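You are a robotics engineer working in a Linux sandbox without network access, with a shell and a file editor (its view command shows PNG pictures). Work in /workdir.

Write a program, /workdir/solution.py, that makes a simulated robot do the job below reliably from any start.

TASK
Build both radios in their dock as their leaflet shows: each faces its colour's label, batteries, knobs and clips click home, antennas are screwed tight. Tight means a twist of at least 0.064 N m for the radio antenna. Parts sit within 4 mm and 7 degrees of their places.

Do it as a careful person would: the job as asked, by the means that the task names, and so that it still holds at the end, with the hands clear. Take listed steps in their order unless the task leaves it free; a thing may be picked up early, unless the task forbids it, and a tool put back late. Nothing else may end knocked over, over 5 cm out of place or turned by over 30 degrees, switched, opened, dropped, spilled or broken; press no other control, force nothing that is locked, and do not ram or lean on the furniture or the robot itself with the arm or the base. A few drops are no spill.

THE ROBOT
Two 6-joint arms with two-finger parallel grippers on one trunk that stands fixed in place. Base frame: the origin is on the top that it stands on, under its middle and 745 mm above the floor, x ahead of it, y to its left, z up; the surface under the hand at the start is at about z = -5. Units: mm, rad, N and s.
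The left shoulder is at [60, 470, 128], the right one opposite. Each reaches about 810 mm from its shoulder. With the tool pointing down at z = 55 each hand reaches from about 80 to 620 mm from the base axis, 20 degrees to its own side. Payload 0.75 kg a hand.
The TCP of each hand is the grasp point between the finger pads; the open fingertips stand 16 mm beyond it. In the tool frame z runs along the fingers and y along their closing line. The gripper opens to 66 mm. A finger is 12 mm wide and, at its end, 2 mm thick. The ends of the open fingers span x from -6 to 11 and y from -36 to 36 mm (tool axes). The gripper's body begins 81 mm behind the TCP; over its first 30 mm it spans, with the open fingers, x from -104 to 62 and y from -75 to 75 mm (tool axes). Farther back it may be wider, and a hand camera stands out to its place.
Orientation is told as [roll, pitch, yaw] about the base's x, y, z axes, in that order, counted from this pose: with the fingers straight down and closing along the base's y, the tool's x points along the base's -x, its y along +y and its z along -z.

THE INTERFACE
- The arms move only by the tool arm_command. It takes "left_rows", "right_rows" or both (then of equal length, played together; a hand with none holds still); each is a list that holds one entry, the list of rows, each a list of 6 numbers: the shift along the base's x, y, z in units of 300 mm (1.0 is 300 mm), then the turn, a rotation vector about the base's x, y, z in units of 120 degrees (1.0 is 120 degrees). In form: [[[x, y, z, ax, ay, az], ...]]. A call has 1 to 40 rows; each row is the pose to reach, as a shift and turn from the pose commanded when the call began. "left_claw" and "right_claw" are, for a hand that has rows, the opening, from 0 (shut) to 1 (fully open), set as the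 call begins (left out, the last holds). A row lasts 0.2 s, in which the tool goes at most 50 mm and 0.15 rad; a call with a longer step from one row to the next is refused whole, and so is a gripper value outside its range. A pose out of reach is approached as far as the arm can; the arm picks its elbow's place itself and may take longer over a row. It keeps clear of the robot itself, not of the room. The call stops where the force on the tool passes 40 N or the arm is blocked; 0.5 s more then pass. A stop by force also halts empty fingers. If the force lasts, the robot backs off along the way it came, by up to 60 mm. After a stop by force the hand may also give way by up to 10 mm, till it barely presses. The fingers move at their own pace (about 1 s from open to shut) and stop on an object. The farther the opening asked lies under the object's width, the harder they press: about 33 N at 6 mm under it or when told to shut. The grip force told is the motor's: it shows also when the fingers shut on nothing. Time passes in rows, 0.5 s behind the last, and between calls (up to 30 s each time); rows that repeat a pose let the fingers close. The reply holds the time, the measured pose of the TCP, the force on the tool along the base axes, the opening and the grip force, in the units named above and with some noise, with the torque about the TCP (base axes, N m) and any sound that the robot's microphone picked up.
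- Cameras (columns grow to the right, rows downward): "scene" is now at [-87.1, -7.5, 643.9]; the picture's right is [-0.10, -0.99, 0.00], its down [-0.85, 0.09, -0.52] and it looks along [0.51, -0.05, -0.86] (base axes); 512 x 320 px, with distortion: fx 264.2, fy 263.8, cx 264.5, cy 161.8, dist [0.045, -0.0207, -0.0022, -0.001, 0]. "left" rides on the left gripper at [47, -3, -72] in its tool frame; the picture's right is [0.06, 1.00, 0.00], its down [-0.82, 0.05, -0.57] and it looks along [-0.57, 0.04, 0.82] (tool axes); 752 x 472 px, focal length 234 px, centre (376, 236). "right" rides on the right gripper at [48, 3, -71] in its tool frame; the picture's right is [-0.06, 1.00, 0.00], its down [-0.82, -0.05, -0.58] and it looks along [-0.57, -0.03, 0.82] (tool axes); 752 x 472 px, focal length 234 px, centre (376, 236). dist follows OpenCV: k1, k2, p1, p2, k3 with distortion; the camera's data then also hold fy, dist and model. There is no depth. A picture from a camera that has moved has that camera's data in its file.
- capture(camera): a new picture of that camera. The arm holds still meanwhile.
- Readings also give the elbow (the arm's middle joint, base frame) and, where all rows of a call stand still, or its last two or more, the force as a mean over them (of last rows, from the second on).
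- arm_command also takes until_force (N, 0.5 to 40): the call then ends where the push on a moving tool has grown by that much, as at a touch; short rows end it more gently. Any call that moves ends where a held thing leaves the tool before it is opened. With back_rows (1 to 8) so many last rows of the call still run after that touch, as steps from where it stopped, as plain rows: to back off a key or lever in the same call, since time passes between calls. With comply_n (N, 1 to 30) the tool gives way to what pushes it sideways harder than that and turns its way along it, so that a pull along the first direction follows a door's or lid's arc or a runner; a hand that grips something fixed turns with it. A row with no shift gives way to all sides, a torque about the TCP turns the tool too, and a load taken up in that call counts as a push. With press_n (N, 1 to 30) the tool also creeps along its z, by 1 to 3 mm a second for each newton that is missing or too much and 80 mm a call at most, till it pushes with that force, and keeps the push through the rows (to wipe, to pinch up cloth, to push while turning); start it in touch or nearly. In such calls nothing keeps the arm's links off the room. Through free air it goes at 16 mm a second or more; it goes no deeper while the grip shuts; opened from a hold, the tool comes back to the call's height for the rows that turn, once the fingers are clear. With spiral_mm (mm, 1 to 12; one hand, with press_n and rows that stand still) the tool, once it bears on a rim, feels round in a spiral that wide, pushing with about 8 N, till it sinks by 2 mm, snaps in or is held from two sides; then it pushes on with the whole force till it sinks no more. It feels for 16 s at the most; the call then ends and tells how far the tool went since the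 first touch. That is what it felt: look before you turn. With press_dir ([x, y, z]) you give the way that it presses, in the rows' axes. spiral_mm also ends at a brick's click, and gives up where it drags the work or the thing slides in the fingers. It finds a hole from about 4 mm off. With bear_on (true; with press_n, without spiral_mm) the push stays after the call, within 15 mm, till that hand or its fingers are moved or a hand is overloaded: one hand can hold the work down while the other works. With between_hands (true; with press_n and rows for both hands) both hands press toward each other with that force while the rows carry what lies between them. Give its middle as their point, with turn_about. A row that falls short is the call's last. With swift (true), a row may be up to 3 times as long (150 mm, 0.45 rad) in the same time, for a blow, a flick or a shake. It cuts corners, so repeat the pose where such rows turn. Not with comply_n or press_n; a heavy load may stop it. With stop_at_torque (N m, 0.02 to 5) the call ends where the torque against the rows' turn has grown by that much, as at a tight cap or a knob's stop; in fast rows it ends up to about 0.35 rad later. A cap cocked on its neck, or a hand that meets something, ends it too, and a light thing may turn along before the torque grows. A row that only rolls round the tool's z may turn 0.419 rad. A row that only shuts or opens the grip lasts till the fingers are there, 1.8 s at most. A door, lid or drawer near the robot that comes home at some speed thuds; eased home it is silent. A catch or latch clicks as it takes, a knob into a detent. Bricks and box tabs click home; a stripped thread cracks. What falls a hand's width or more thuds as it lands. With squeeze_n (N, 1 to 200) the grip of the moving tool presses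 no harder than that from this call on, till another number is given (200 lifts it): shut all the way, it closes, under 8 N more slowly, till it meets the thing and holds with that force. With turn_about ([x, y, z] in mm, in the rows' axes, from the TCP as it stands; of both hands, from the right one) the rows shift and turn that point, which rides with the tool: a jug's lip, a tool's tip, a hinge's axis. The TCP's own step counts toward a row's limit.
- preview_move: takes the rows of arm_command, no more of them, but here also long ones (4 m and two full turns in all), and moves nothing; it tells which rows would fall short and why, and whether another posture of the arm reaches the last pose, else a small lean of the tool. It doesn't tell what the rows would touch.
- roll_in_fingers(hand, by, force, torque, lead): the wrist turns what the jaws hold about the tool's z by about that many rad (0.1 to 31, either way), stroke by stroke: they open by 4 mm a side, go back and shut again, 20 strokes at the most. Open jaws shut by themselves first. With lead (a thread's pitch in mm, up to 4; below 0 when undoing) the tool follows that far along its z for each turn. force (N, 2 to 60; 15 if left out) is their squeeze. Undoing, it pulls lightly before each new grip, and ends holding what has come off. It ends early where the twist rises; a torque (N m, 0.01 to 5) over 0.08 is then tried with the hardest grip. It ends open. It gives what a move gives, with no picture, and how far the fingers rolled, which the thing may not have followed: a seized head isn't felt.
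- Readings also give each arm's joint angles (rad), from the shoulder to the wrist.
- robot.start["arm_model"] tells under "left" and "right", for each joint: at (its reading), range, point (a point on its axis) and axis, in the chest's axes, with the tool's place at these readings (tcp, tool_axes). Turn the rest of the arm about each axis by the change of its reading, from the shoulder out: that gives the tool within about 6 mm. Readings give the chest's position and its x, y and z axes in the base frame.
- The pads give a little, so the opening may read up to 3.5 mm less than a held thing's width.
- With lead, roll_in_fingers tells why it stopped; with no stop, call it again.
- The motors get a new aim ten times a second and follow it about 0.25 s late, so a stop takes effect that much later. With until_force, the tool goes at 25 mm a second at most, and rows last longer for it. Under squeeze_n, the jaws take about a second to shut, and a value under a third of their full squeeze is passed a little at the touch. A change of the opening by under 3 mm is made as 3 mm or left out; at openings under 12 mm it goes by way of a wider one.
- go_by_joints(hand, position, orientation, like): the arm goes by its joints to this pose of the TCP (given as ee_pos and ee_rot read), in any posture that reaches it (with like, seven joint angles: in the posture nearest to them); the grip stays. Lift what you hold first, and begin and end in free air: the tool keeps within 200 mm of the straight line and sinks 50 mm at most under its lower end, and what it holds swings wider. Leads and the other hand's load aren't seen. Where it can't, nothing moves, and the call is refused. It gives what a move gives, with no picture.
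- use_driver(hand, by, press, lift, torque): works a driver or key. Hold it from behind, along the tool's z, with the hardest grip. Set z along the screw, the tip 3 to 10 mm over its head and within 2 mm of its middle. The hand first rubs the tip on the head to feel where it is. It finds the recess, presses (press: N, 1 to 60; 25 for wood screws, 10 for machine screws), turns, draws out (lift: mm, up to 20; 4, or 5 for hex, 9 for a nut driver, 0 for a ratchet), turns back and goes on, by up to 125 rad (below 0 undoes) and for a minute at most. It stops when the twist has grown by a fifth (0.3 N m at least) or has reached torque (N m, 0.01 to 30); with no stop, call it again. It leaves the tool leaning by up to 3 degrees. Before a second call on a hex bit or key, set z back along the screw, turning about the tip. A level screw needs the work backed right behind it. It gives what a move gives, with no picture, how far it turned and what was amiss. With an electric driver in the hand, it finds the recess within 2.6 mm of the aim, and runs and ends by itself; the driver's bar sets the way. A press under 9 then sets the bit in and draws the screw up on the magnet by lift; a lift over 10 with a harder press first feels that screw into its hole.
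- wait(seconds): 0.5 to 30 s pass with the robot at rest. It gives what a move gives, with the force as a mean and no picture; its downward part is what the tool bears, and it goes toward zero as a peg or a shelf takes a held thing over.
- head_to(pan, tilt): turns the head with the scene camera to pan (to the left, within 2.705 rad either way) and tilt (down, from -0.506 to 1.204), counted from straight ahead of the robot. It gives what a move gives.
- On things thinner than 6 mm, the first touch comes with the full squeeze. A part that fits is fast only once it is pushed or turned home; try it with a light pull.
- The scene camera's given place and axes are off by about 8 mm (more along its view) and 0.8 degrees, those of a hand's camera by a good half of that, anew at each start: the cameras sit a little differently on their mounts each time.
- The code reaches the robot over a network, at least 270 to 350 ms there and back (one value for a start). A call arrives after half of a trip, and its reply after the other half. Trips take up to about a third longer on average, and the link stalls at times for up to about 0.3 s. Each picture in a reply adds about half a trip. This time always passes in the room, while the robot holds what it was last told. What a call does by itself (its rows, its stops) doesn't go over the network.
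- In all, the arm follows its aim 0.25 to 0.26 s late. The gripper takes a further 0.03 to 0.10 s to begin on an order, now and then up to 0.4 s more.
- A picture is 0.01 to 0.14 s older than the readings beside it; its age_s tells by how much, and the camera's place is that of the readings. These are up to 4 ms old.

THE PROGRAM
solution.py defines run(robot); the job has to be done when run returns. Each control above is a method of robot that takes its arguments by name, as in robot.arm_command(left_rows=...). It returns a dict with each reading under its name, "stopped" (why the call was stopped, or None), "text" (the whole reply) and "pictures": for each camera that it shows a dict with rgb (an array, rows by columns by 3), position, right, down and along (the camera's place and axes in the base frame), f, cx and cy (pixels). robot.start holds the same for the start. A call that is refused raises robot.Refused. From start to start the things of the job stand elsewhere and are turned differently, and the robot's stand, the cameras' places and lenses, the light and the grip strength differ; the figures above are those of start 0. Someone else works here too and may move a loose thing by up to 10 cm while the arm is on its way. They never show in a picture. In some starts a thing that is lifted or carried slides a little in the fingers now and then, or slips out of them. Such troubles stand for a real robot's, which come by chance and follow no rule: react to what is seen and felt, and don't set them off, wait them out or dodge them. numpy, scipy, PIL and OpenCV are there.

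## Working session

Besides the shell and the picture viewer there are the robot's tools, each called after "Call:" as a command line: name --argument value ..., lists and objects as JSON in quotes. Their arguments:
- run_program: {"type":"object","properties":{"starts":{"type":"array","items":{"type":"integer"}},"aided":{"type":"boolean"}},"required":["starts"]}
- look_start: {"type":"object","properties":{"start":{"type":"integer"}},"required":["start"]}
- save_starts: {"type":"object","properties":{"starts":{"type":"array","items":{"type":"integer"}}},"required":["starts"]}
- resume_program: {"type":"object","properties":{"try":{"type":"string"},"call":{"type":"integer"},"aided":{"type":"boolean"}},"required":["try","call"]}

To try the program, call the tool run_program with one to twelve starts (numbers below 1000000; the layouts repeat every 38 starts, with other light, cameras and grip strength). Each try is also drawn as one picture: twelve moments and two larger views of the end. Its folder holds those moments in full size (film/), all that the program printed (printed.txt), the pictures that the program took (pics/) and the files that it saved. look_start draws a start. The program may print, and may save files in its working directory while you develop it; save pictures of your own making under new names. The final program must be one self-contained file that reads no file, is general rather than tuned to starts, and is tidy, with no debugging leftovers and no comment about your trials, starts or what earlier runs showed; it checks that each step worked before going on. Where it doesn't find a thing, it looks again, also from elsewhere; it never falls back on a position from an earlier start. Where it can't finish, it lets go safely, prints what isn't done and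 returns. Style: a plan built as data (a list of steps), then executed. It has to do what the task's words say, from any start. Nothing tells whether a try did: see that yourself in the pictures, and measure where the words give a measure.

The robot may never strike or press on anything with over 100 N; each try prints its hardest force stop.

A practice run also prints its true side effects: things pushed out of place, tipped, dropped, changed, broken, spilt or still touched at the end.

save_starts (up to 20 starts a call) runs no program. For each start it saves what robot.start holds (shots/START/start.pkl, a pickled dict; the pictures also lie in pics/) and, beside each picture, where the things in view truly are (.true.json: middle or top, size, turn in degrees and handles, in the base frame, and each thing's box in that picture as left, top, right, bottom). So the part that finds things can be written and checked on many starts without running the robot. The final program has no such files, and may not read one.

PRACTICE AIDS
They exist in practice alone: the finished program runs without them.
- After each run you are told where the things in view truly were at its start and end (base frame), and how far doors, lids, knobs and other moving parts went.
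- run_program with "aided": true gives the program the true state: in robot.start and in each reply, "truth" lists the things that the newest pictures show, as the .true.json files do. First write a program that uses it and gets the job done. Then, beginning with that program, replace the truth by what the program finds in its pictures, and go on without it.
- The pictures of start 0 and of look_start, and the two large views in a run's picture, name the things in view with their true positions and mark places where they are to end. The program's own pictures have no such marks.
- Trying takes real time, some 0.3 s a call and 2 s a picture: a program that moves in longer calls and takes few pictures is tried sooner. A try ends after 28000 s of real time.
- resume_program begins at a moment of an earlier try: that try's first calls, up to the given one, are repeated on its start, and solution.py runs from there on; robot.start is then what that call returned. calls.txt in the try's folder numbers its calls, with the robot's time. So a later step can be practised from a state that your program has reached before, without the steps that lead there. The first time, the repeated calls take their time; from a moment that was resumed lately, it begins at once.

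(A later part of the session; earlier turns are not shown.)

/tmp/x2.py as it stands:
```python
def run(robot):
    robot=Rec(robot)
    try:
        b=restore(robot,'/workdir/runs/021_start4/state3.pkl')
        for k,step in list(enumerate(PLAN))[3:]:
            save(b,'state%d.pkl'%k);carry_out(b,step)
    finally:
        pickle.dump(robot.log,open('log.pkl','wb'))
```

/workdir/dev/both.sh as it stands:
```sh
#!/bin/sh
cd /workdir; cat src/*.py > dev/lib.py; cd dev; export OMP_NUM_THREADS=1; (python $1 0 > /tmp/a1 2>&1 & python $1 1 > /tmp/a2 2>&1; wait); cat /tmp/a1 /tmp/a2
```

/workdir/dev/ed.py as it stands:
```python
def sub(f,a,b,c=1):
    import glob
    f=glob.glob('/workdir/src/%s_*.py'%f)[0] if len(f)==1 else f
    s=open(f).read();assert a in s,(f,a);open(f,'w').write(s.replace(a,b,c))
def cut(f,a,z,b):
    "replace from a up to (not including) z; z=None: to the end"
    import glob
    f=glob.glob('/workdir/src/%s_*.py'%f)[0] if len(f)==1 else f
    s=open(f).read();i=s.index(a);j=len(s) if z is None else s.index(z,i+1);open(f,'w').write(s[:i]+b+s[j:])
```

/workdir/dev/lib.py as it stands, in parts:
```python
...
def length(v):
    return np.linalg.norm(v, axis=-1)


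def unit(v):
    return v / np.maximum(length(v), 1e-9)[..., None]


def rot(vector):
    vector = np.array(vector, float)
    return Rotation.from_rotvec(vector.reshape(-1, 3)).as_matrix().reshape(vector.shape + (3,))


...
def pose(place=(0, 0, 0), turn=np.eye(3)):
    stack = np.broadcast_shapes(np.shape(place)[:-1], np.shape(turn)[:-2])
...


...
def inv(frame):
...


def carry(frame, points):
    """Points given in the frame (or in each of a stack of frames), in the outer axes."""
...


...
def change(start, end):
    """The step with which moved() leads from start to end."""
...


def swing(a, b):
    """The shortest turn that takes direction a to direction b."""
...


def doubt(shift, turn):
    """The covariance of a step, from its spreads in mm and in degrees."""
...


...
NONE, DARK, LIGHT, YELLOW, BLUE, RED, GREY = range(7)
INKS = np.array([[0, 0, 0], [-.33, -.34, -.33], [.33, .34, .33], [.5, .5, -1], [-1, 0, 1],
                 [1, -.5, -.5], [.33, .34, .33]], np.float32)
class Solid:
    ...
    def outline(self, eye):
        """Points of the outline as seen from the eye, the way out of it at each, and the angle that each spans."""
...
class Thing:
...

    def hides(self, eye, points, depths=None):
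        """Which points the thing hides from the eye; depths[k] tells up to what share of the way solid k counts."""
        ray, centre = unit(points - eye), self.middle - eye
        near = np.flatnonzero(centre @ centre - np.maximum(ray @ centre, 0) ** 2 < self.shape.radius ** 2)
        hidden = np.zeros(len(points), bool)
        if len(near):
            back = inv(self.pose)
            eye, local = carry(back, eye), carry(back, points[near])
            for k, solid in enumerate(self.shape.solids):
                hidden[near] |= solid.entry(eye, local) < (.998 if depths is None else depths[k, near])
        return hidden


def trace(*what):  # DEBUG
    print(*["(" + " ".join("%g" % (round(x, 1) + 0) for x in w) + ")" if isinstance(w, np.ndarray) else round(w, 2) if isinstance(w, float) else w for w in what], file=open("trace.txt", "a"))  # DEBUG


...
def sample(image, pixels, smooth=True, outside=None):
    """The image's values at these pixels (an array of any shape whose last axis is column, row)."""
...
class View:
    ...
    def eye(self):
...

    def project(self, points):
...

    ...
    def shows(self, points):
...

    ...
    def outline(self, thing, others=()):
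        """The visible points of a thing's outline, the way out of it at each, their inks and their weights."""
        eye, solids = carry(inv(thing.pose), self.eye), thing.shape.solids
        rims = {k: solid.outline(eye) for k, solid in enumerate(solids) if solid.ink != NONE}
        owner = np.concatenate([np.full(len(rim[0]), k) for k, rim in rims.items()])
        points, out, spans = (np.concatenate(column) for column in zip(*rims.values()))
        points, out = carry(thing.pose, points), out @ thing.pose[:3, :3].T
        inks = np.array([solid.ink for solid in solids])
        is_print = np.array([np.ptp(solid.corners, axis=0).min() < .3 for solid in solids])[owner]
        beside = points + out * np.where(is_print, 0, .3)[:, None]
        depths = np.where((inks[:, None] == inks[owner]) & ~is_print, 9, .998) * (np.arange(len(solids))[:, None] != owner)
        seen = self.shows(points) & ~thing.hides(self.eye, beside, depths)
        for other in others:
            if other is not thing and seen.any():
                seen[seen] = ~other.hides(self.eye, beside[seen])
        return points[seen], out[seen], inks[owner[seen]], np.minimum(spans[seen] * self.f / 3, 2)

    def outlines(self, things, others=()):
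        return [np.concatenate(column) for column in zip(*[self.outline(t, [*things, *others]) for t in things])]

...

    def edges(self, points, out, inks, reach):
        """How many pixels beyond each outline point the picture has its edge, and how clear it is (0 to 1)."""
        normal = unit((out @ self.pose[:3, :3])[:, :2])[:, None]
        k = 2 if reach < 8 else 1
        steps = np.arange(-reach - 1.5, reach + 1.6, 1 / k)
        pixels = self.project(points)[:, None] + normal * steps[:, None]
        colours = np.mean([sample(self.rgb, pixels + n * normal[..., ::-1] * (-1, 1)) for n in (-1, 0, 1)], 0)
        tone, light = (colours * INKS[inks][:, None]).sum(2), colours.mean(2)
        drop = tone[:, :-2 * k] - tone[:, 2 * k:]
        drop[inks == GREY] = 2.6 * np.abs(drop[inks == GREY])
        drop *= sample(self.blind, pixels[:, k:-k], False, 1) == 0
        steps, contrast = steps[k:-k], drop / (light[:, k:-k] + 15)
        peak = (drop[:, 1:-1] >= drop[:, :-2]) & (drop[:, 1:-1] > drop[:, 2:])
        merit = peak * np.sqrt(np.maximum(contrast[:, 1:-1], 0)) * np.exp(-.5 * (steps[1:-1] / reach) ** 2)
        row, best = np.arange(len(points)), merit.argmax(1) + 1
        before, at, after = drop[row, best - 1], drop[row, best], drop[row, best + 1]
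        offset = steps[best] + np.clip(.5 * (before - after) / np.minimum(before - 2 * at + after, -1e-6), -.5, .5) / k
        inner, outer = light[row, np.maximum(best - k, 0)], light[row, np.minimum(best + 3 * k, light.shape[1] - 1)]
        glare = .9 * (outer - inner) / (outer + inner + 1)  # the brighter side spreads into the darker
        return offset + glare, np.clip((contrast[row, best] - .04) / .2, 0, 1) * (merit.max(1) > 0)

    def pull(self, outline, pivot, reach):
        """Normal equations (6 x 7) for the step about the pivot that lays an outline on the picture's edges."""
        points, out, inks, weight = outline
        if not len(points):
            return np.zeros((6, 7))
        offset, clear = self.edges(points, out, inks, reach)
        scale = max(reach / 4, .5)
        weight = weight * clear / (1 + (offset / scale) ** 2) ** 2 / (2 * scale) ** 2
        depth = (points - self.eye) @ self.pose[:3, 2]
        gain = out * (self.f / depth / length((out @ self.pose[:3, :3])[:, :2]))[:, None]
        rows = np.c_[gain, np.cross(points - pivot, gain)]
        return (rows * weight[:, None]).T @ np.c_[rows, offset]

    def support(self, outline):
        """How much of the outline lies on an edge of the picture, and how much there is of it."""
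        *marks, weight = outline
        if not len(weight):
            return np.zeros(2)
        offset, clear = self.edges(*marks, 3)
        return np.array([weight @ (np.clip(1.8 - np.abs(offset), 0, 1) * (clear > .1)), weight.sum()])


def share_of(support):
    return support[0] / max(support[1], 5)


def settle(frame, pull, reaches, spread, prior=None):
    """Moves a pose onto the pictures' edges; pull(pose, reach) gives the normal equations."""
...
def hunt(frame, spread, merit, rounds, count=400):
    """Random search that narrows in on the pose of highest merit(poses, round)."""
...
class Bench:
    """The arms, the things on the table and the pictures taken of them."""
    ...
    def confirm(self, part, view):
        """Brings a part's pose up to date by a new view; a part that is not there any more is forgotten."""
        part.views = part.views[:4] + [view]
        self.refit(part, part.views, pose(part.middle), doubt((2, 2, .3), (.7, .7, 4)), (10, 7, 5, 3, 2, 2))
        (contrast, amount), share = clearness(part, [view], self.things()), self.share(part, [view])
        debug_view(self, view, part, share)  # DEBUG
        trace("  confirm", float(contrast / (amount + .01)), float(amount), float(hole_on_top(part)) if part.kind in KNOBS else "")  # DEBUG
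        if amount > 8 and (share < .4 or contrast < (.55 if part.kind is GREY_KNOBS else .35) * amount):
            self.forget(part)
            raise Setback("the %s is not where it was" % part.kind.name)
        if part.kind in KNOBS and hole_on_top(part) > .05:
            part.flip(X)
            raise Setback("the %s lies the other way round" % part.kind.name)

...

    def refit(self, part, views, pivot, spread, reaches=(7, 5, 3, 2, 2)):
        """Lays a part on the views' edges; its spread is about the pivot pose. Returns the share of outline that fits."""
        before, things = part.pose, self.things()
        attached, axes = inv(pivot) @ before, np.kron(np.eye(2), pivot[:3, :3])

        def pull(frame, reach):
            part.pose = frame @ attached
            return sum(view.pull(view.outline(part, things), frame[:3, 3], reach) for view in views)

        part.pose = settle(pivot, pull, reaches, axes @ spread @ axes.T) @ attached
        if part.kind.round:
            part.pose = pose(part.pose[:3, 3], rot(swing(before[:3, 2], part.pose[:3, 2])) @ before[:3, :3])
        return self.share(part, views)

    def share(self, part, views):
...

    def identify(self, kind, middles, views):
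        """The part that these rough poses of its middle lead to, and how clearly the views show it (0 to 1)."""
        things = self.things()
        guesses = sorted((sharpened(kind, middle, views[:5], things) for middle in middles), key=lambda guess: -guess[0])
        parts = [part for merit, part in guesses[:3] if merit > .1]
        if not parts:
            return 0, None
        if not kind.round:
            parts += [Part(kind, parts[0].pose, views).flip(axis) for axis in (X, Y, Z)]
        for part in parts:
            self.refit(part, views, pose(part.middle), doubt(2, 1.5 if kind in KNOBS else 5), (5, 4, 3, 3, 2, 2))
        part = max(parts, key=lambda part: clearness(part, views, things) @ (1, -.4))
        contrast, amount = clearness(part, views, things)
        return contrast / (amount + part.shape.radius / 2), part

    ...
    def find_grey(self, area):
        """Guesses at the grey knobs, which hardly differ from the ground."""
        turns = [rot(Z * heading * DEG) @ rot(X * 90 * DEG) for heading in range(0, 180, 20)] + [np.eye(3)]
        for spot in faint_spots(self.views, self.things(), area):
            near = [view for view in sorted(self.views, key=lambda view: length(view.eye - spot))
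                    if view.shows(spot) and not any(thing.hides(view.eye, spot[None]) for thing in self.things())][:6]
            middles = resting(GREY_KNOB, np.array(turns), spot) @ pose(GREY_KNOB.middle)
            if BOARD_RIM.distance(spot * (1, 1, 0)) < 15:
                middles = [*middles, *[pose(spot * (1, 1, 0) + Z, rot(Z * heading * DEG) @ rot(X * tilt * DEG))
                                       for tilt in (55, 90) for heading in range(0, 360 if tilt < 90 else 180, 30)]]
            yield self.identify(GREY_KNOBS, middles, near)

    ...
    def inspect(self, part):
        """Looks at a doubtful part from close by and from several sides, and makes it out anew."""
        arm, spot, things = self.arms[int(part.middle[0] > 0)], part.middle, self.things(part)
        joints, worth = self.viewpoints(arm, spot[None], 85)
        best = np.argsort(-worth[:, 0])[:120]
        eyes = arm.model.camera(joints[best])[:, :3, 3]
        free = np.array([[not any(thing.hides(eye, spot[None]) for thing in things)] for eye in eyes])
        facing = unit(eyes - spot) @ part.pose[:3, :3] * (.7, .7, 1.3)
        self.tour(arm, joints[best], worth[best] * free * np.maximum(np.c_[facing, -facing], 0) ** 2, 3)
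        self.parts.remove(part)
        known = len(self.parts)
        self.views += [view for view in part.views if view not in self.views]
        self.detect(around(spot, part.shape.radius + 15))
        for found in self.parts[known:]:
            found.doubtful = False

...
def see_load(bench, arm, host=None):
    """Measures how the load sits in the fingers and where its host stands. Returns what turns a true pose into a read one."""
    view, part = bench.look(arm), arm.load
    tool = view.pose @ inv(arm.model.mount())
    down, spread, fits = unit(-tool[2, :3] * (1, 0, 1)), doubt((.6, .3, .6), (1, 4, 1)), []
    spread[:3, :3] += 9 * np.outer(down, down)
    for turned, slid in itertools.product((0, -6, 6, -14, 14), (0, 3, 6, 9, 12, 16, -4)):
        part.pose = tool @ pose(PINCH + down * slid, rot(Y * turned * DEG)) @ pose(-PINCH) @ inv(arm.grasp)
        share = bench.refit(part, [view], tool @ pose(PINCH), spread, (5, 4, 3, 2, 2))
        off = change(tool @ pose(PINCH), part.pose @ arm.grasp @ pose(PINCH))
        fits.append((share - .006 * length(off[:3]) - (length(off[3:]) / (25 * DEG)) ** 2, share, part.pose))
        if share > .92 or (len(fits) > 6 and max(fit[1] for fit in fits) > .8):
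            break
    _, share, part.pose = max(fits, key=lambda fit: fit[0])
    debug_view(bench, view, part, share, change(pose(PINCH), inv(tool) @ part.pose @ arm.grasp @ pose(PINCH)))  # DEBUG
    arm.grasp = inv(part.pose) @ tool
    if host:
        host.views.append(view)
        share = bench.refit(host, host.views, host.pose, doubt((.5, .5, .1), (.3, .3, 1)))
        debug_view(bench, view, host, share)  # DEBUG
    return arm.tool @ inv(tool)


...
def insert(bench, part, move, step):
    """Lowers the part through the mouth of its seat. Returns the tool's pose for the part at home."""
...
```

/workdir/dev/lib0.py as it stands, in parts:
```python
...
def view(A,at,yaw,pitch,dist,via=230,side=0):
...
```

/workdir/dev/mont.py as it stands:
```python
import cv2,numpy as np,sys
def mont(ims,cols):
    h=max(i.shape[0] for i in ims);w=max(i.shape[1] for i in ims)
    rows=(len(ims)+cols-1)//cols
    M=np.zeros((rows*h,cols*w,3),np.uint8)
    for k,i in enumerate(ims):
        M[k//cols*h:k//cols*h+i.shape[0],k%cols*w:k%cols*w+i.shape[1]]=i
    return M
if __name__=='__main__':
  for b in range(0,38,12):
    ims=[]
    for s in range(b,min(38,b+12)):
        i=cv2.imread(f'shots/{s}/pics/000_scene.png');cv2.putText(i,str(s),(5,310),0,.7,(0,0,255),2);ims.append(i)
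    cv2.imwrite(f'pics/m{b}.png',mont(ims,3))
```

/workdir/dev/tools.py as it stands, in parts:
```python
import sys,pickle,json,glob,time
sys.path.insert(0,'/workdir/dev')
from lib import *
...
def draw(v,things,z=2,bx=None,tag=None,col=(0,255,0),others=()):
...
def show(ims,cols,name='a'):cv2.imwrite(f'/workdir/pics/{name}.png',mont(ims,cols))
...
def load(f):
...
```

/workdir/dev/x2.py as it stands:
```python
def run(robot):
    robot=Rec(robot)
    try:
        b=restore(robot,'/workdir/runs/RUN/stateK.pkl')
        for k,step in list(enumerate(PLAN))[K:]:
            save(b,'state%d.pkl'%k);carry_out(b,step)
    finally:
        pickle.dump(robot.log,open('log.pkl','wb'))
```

```bash
cd /workdir/dev && cat > /tmp/e1.py <<'EOF'
import sys;sys.path.insert(0,'/workdir/dev')
from ed import *
cut('c','    def edges','    def support','''    def edges(self, points, out, inks, reach):
        """The picture's edges across each outline point: how many pixels beyond it, and how clear (0 to 1)."""
        normal = unit((out @ self.pose[:3, :3])[:, :2])[:, None]
        steps = np.arange(-reach - 2, reach + 2.1, .5)
        pixels = self.project(points)[:, None] + normal * steps[:, None]
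        colours = np.mean([sample(self.rgb, pixels + n * normal[..., ::-1] * (-1, 1)) for n in (-1, 0, 1)], 0, np.float32)
        fall, light = colours[:, 1:-5] - colours[:, 5:-1], colours @ INKS[LIGHT]
        drop = (fall @ INKS[inks][..., None])[..., 0]
        drop[inks == GREY] = 1.5 * length(fall[inks == GREY])
        before, at, after = drop[:, :-2], drop[:, 1:-1], drop[:, 2:]
        peak = (at >= before) & (at > after) & (sample(self.blind, pixels[:, 4:-4], False, 1) == 0)
        offsets = steps[4:-4] + np.clip((before - after) / np.minimum(before - 2 * at + after, -1e-6), -1, 1) / 4
        glare = .9 * (light[:, 8:] - light[:, :-8]) / (light[:, 8:] + light[:, :-8] + 1)  # light spreads into dark
        return offsets + glare, peak * np.tanh(np.maximum(at / (light[:, 4:-4] + 15) - .04, 0) / .25)

    def gains(self, points, out, pivot):
        """By how many pixels each outline point moves outward with a step about the pivot."""
        depth = (points - self.eye) @ self.pose[:3, 2]
        gain = out * (self.f / depth / length((out @ self.pose[:3, :3])[:, :2]))[:, None]
        return np.c_[gain, np.cross(points - pivot, gain)]

    def pull(self, outline, pivot, reach):
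        """Normal equations (6 x 7) for the step about the pivot that lays an outline on the picture's edges."""
        points, out, inks, weight = outline
        if not len(points):
            return np.zeros((6, 7))
        offsets, clear = self.edges(points, out, inks, reach)
        best = np.arange(len(points)), (clear * np.exp(-.5 * (offsets / reach) ** 2)).argmax(1)
        rows, scale = self.gains(points, out, pivot), max(reach / 3.5, .6)
        weight = weight * clear[best] / (1 + (offsets[best] / scale) ** 2) ** 2 / (2 * scale) ** 2
        return (rows * weight[:, None]).T @ np.c_[rows, offsets[best]]

    def ballot(self, outline, pivot, reach):
        """A function that tells, for many steps about the pivot, how much of the outline comes to lie on edges."""
        points, out, inks, weight = outline
        clear, rows = self.edges(points, out, inks, reach)[1] ** .7, self.gains(points, out, pivot)

        def count(steps, slack):
            bell = -np.linspace(-1, 1, int(4 * slack) + 1) ** 2
            table = np.pad(ndimage.grey_dilation(clear, structure=bell[None]), ((0, 0), (1, 1)), constant_values=.1)
            cells = np.clip((2 * (steps @ rows.T + reach) + 1.5).astype(int), 0, table.shape[1] - 1)
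            return table[np.arange(len(rows)), cells] @ weight

        return count

''')
cut('c','        offset, clear = self.edges(*marks, 3)','def share_of','''        offsets, clear = self.edges(*marks, 2)
        return np.array([weight @ (np.clip(1.8 - np.abs(offsets), 0, 1) * (clear > .1)).max(1), weight.sum()])


''')
cut('g','    def refit','    def share','''    def refit(self, part, views, pivot, spread, reach=12):
        """Lays a part on the views' edges, so many pixels off at most; its spread is about the pivot pose.

        Returns the share of its outline that fits.
        """
        before, things = part.pose, self.things()
        attached, axes = inv(pivot) @ before, np.kron(np.eye(2), pivot[:3, :3])
        spread, outlines = axes @ spread @ axes.T, [view.outline(part, things) for view in views]
        ballots = [view.ballot(outline, pivot[:3, 3], reach) for view, outline in zip(views, outlines) if len(outline[0])]

        def merit(frames, slack):
            steps = change(pivot, frames)
            return sum(count(steps, slack) for count in ballots) - .5 * (steps @ np.linalg.inv(spread) * steps).sum(1)

        def pull(frame, reach):
            part.pose = frame @ attached
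            return sum(view.pull(view.outline(part, things), frame[:3, 3], reach) for view in views)

        start = hunt(pivot, 2 * spread, merit, (4, 3, 3, 2, 2))
        part.pose = settle(start, pull, (4, 3, 2, 2), spread, pivot) @ attached
        if part.kind.round:
            part.pose = pose(part.pose[:3, 3], rot(swing(before[:3, 2], part.pose[:3, 2])) @ before[:3, :3])
        return self.share(part, views)

''')
sub('g',', (10, 7, 5, 3, 2, 2))',')')
sub('g',', (5, 4, 3, 3, 2, 2))',', 8)')
sub('i',', (5, 4, 3, 2, 2))',', 8)')
EOF
python /tmp/e1.py; cat > t_fit.py <<'EOF'
from tools import *
import copy,os
run=['025_start5','025_start2'][int(sys.argv[1])];C=load('/tmp/cases_%s.pkl'%run);S=[];t0=time.time()
for c in C:
    b=Bench.__new__(Bench);p=copy.copy(c['part']);b.scenery=c['things'];b.parts=[p];vs=c['views'];sp=c['spread']
    host='body' in p.kind.name and c['who'] in('see_load','check_seated')
    if host:vs=vs[-1:];sp=doubt((1,1,.1),(.8,.6,1.2))
    b.refit(p,vs,c['pivot'],sp);s=b.share(p,vs[-1:]);m=p.kind.shape.middle*Z
    e=[min([carry(P,m)-carry(T,m) for T in c['T']],key=length) if c['T'] else np.zeros(3) for P in(c['pose'],p.pose)]
    S.append((c['share'],s,length(e[0][:2]),length(e[1][:2])))
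    if abs(s-c['share'])>.15 or s<.7 or length(e[1][:2])>1.5:print(c['n'],c['who'],p.kind.name,'%.2f -> %.2f'%(c['share'],s),e[0].round(1),e[1].round(1))
print(np.mean(S,0),time.time()-t0)
EOF
sh both.sh t_fit.py
```

```text
56 confirm yellow body 0.89 -> 0.90 [-1.6 -0.8  1.4] [-1.6 -0.8  1.4]
93 held blue body 0.84 -> 0.85 [-0.4  1.5  1. ] [-0.4  1.5  1. ]
102 check_seated blue body 0.72 -> 0.88 [-0.   0.5  0.5] [-0.1  0.9  0.5]
174 held battery 1.00 -> 0.99 [-0.5  1.5  0.6] [-0.5  1.5  0.6]
185 check_seated blue body 0.78 -> 0.94 [-0.4  0.7  0.5] [0.2 0.6 0.5]
185 check_seated battery 0.86 -> 0.79 [-0.1 -0.2  0.3] [-0.1  3.3  0.9]
194 confirm grey knob 0.60 -> 0.89 [-0.8 -0.7  0.1] [-0.6 -0.3  0.1]
212 confirm grey knob 0.49 -> 1.00 [1.4 1.9 0.2] [ 0.1 -0.7  0.2]
221 see_load yellow body 0.81 -> 0.67 [0.2 0.1 0.6] [ 0.3 -0.2  0.6]
223 see_load yellow body 0.70 -> 0.65 [0.2 0.  0.7] [ 0.1 -0.7  0.6]
243 check_seated yellow body 0.63 -> 0.72 [-1.1 -2.   0.7] [-0.6 -1.9  0.7]
243 check_seated grey knob 0.62 -> 0.96 [-2.8 -1.8  0.8] [-0.4 -0.9  0. ]
299 see_load blue body 0.55 -> 0.83 [-0.2  0.5  0.5] [0.1 0.7 0.5]
312 check_seated grey knob 0.51 -> 0.78 [-1.7  0.8  0.6] [-0.7  0.8  0.2]
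331 held red knob 0.90 -> 0.86 [ 0.7 -1.4  0. ] [ 0.7 -1.4  0. ]
347 see_load yellow body 0.50 -> 0.68 [-0.9 -1.7  0.7] [-0.  -1.5  0.7]
349 held red knob 0.64 -> 0.63 [ 0.4 -0.5  0.5] [ 0.4 -0.5  0.5]
349 see_load yellow body 0.53 -> 0.65 [-0.6 -1.6  0.7] [ 0.  -1.4  0.6]
357 check_seated red knob 0.60 -> 0.62 [ 0.1 -0.1  0.2] [ 0.1 -0.1  0.2]
370 held red knob 0.60 -> 0.51 [-0.8  0.3 -0.2] [-0.9  0.3 -0.2]
387 held red knob 1.00 -> 1.00 [ 0.6  1.6 -0.3] [ 0.6  1.6 -0.4]
387 see_load blue body 0.54 -> 0.86 [-0.5  0.1  0.6] [-0.4  0.6  0.6]
389 held red knob 1.00 -> 1.00 [ 0.8  1.6 -1. ] [ 0.8  1.5 -1. ]
389 see_load blue body 0.51 -> 0.74 [-0.3  0.1  0.6] [-0.3  0.7  0.6]
436 held clip 0.97 -> 0.97 [-0.6 -2.2  1.6] [-0.6 -2.2  1.6]
453 see_load yellow body 0.67 -> 0.69 [ 0.  -0.4  0.6] [-0.1 -0.6  0.6]
[0.83 0.88 0.83 0.82] 2.6906867027282715
126 check_seated battery 0.21 -> 0.83 [ 0.2 -0.3  0.6] [0.2 1.  1. ]
205 check_seated battery 0.68 -> 0.80 [ 0.4 -0.   0.8] [0.5 2.  1.2]
246 confirm grey knob 0.33 -> 1.00 [1.3 0.8 0.2] [ 0.1 -0.2  0.1]
257 confirm grey knob 0.38 -> 0.62 [-0.5 -0.1 -0.4] [-0.5 -0.1 -0.4]
[0.86 0.91 0.59 0.62] 1.3278717994689941
```

```bash
cd /workdir/dev && cat > t_fv.py <<'EOF'
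from tools import *
import copy,os
C=load('/tmp/cases_%s.pkl'%sys.argv[1]);ims=[]
for a in sys.argv[2:]:
    n,k=a.split(':');c=[c for c in C if c['n']==int(n) and k in c['part'].kind.name][0]
    b=Bench.__new__(Bench);p=copy.copy(c['part']);b.scenery=c['things'];b.parts=[p];vs=c['views'];sp=c['spread']
    if 'body' in p.kind.name and c['who'] in('see_load','check_seated'):vs=vs[-1:];sp=doubt((1,1,.1),(.8,.6,1.2))
    b.refit(p,vs,c['pivot'],sp);ims.append(draw(vs[-1],[p],2.2,(266,90,486,270),a,others=b.things()))
show(ims,3)
EOF
python t_fv.py 025_start5 221:body 243:body 347:body 453:body 185:batt 349:knob 370:knob 357:knob 389:body
```

```text
(no output)
```

View /workdir/pics/a.png

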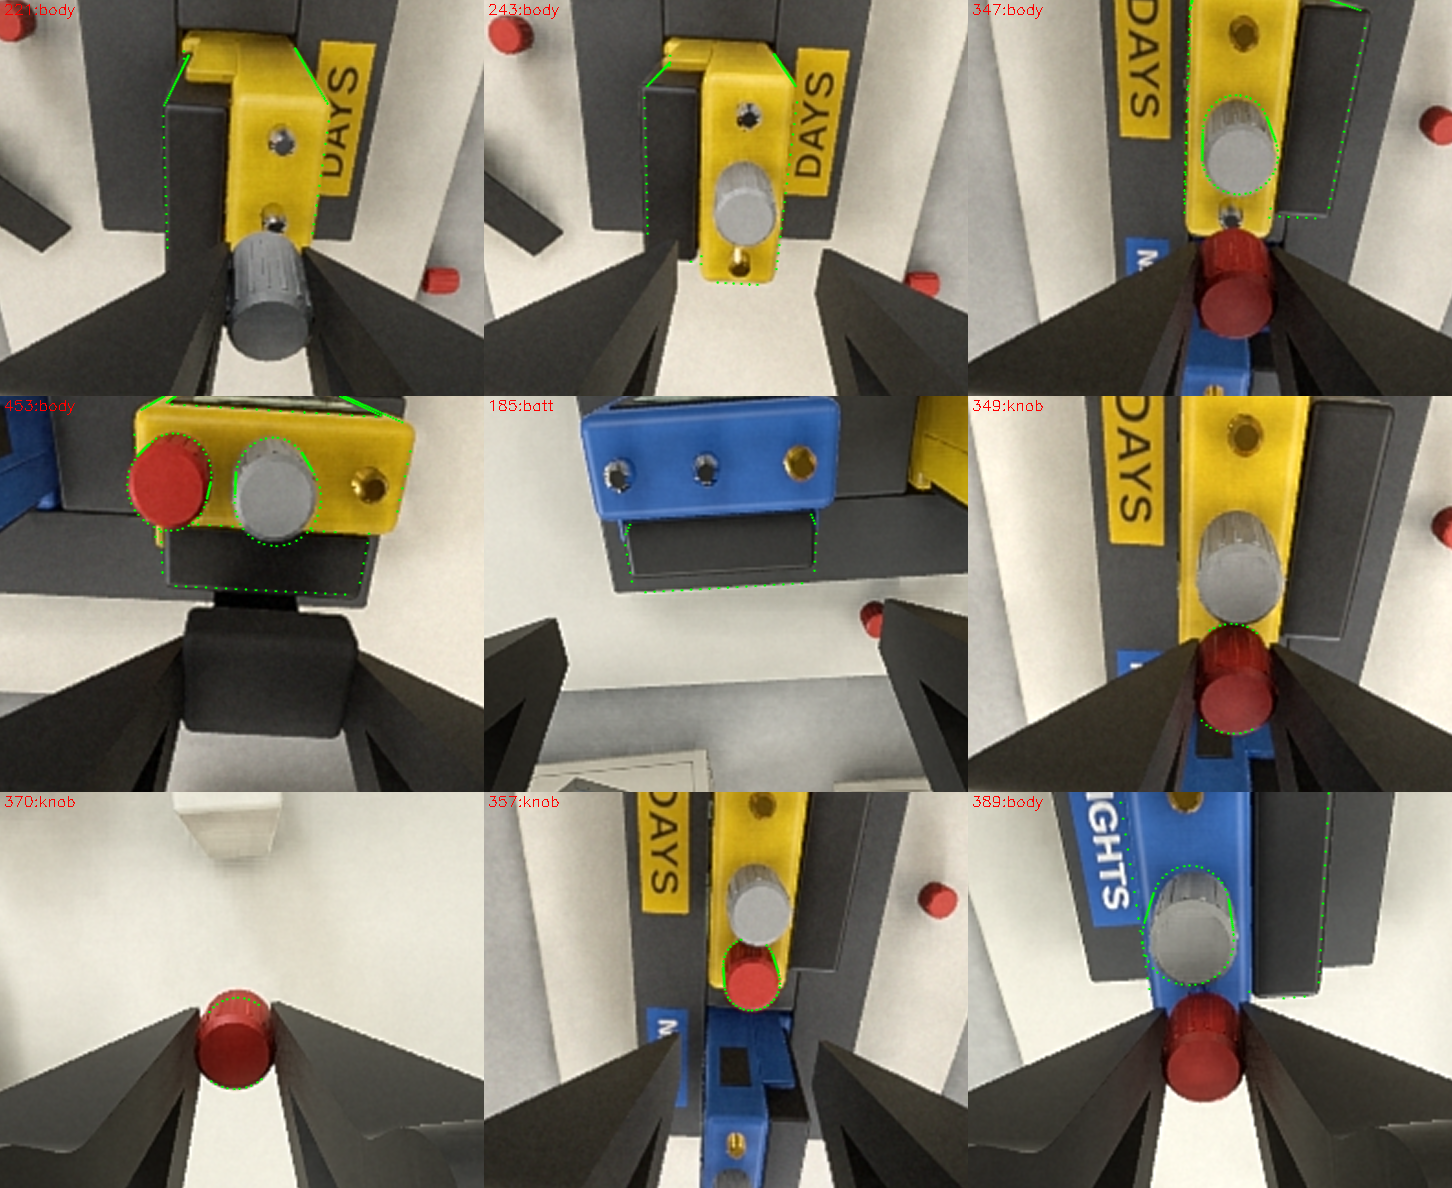

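```bash
cd /workdir/dev && cat > /tmp/e1.py <<'EOF'
import sys;sys.path.insert(0,'/workdir/dev')
from ed import *
cut('a','    def hides','def trace','''    def meets(self, eye, points):
        """The indices of the rays from the eye through the points that pass near, and the solids' entries on them."""
        ray, centre = unit(points - eye), self.middle - eye
        near = np.flatnonzero(centre @ centre - np.maximum(ray @ centre, 0) ** 2 < self.shape.radius ** 2)
        if len(near):
            back = inv(self.pose)
            eye, local = carry(back, eye), carry(back, points[near])
            for solid in self.shape.solids:
                yield near, solid.ink, solid.entry(eye, local)


def in_sight(eye, point, things):
    return all(entry[0] > 1 for thing in things for _, _, entry in thing.meets(eye, point[None]))


''')
sub('a','''"""The indices of the rays from the eye through the points that pass near, and the solids' entries on them."""''','''"""For each solid: which rays from the eye through the points pass near, its ink and its entry on them."""''')
cut('c','        inks = np.array([solid.ink for solid in solids])\n','    def outlines','''        inks = np.array([solid.ink for solid in solids])[owner]
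        is_print = np.array([np.ptp(solid.corners, axis=0).min() < .3 for solid in solids])[owner]
        beside, first, behind = points + out * np.where(is_print, 0, .3)[:, None], np.full(len(inks), np.inf), 0 * inks
        for other in dict.fromkeys([thing, *others]):
            for k, (near, ink, entry) in enumerate(other.meets(self.eye, beside)):
                closer = (entry < first[near]) & ((other is not thing) | (owner[near] != k))
                first[near[closer]], behind[near[closer]] = entry[closer], ink
        seen = self.shows(points) & (first > .998)
        weight = np.minimum(spans * self.f / 3, 2) * np.where((behind == inks) & ~is_print, .2, 1)
        return points[seen], out[seen], inks[seen], weight[seen]

''')
sub('g','not any(thing.hides(view.eye, spot[None]) for thing in self.things())','in_sight(view.eye, spot, self.things())')
sub('g','not any(thing.hides(eye, spot[None]) for thing in things)','in_sight(eye, spot, things)')
EOF
python /tmp/e1.py; grep -n hides ../src/*; sh both.sh t_fit.py;python t_fv.py 025_start5 221:body 243:body 347:body 453:body 185:batt 389:body
```

```text
56 confirm yellow body 0.89 -> 0.87 [-1.6 -0.8  1.4] [-1.6 -0.8  1.4]
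93 held blue body 0.84 -> 0.84 [-0.4  1.5  1. ] [-0.4  1.5  1. ]
102 check_seated blue body 0.72 -> 0.90 [-0.   0.5  0.5] [-0.2  0.9  0.5]
174 held battery 1.00 -> 1.00 [-0.5  1.5  0.6] [-0.6  1.5  0.6]
185 check_seated blue body 0.78 -> 0.94 [-0.4  0.7  0.5] [0.2 0.6 0.5]
194 confirm grey knob 0.60 -> 0.89 [-0.8 -0.7  0.1] [-0.6 -0.3  0.1]
212 confirm grey knob 0.49 -> 1.00 [1.4 1.9 0.2] [ 0.1 -0.7  0.2]
243 check_seated yellow body 0.63 -> 0.88 [-1.1 -2.   0.7] [-0.1 -1.4  0.7]
243 check_seated grey knob 0.62 -> 0.96 [-2.8 -1.8  0.8] [-0.4 -0.9  0. ]
299 see_load blue body 0.55 -> 0.97 [-0.2  0.5  0.5] [0.7 0.7 0.5]
301 see_load blue body 0.71 -> 0.96 [0.1 0.5 0.5] [0.8 0.6 0.5]
312 check_seated blue body 0.69 -> 0.87 [-0.8  0.1  0.6] [0.2 0.2 0.5]
312 check_seated grey knob 0.51 -> 0.78 [-1.7  0.8  0.6] [-0.7  0.8  0.2]
331 held red knob 0.90 -> 0.86 [ 0.7 -1.4  0. ] [ 0.7 -1.4  0. ]
347 see_load yellow body 0.50 -> 0.68 [-0.9 -1.7  0.7] [ 0.  -1.1  0.7]
349 held red knob 0.64 -> 0.63 [ 0.4 -0.5  0.5] [ 0.4 -0.5  0.5]
349 see_load yellow body 0.53 -> 0.65 [-0.6 -1.6  0.7] [ 0.1 -1.   0.7]
357 check_seated red knob 0.60 -> 0.62 [ 0.1 -0.1  0.2] [ 0.1 -0.1  0.2]
370 held red knob 0.60 -> 0.51 [-0.8  0.3 -0.2] [-0.9  0.3 -0.2]
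387 held red knob 1.00 -> 1.00 [ 0.6  1.6 -0.3] [ 0.6  1.6 -0.4]
387 see_load blue body 0.54 -> 0.86 [-0.5  0.1  0.6] [-0.3  0.5  0.6]
389 held red knob 1.00 -> 1.00 [ 0.8  1.6 -1. ] [ 0.8  1.5 -1. ]
389 see_load blue body 0.51 -> 0.84 [-0.3  0.1  0.6] [-0.3  0.4  0.6]
436 held clip 0.97 -> 0.97 [-0.6 -2.2  1.6] [-0.6 -2.2  1.6]
453 see_load yellow body 0.67 -> 0.69 [ 0.  -0.4  0.6] [-0.1 -0.5  0.6]
465 check_seated clip 0.71 -> 0.90 [-0.1  0.2 -0.2] [ 0.   0.2 -0.2]
504 check_seated clip 0.73 -> 0.90 [-0.1  0.3 -0.3] [ 0.   0.3 -0.4]
[0.83 0.89 0.83 0.77] 2.8975369930267334
126 check_seated battery 0.21 -> 0.67 [ 0.2 -0.3  0.6] [ 0.2 -0.3  0.6]
205 check_seated battery 0.68 -> 0.48 [ 0.4 -0.   0.8] [ 0.4 -0.2  0.7]
246 confirm grey knob 0.33 -> 1.00 [1.3 0.8 0.2] [ 0.1 -0.2  0.1]
257 confirm grey knob 0.38 -> 0.62 [-0.5 -0.1 -0.4] [-0.5 -0.1 -0.4]
[0.86 0.9  0.59 0.57] 1.3539152145385742
```

View /workdir/pics/a.png

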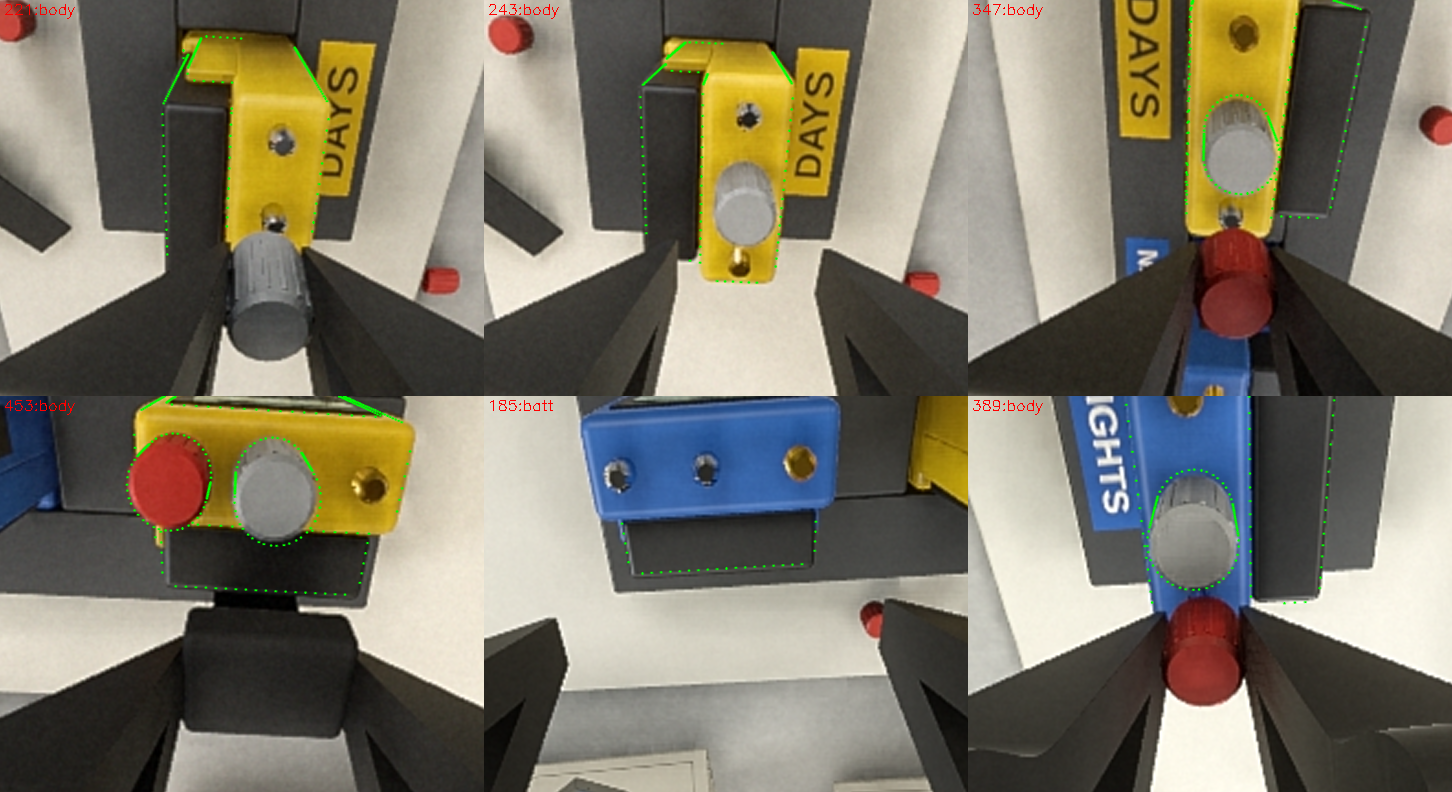

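```bash
cd /workdir && ls && ls dev src && wc -l src/*.py && cat dev/mk.sh dev/rs.sh dev/ed.py dev/both.sh
```

```text
dev
pics
runs
shots
solution.py
src
start0
dev:
both.sh
cal0.py
cal2.pkl
cal22.pkl
cal4.pkl
calib.pkl
crops.py
ed.py
fing0.py
kin0.py
lib.py
lib0.py
mk.sh
mk0.sh
model0.py
mont.py
plot.py
rs.sh
t_a.py
t_cmd.py
t_det.py
t_fit.py
t_fv.py
t_g.py
t_g2.py
t_g3.py
t_g4.py
t_k.py
t_l.py
t_lay.py
t_m.py
t_o.py
t_p.py
t_plan.py
t_r.py
t_rec.py
t_sag.py
t_v.py
tab.py
tools.py
vis0.py
vs.py
x1.py
x2.py
x_aid.py
x_survey.py

src:
a_geometry.py
b_shapes.py
c_vision.py
d_arm.py
e_room.py
f_finding.py
g_bench.py
h_planning.py
i_skills.py
j_job.py
  202 src/a_geometry.py
  118 src/b_shapes.py
  214 src/c_vision.py
  227 src/d_arm.py
  106 src/e_room.py
  215 src/f_finding.py
  286 src/g_bench.py
   96 src/h_planning.py
  150 src/i_skills.py
   67 src/j_job.py
 1681 total
#!/bin/sh
# usage: mk.sh [extra files]; builds dev/lib.py (library) and solution.py (library + extras)
cd /workdir; cat src/*.py > dev/lib.py; cat src/*.py "$@" > solution.py
#!/bin/sh
# rs.sh RUN K: builds a solution.py that resumes from that state
cd /workdir; echo "RESUME=('$1',$2)" > /tmp/x2.py; sh dev/mk.sh dev/x_aid.py dev/x1.py /tmp/x2.py $3; grep "state$2.pkl" runs/$1/trace.txt
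def sub(f,a,b,c=1):
    import glob
    f=glob.glob('/workdir/src/%s_*.py'%f)[0] if len(f)==1 else f
    s=open(f).read();assert a in s,(f,a);open(f,'w').write(s.replace(a,b,c))
def cut(f,a,z,b):
    "replace from a up to (not including) z; z=None: to the end"
    import glob
    f=glob.glob('/workdir/src/%s_*.py'%f)[0] if len(f)==1 else f
    s=open(f).read();i=s.index(a);j=len(s) if z is None else s.index(z,i+1);open(f,'w').write(s[:i]+b+s[j:])
#!/bin/sh
cd /workdir; cat src/*.py > dev/lib.py; cd dev; export OMP_NUM_THREADS=1; (python $1 0 > /tmp/a1 2>&1 & python $1 1 > /tmp/a2 2>&1; wait); cat /tmp/a1 /tmp/a2
```

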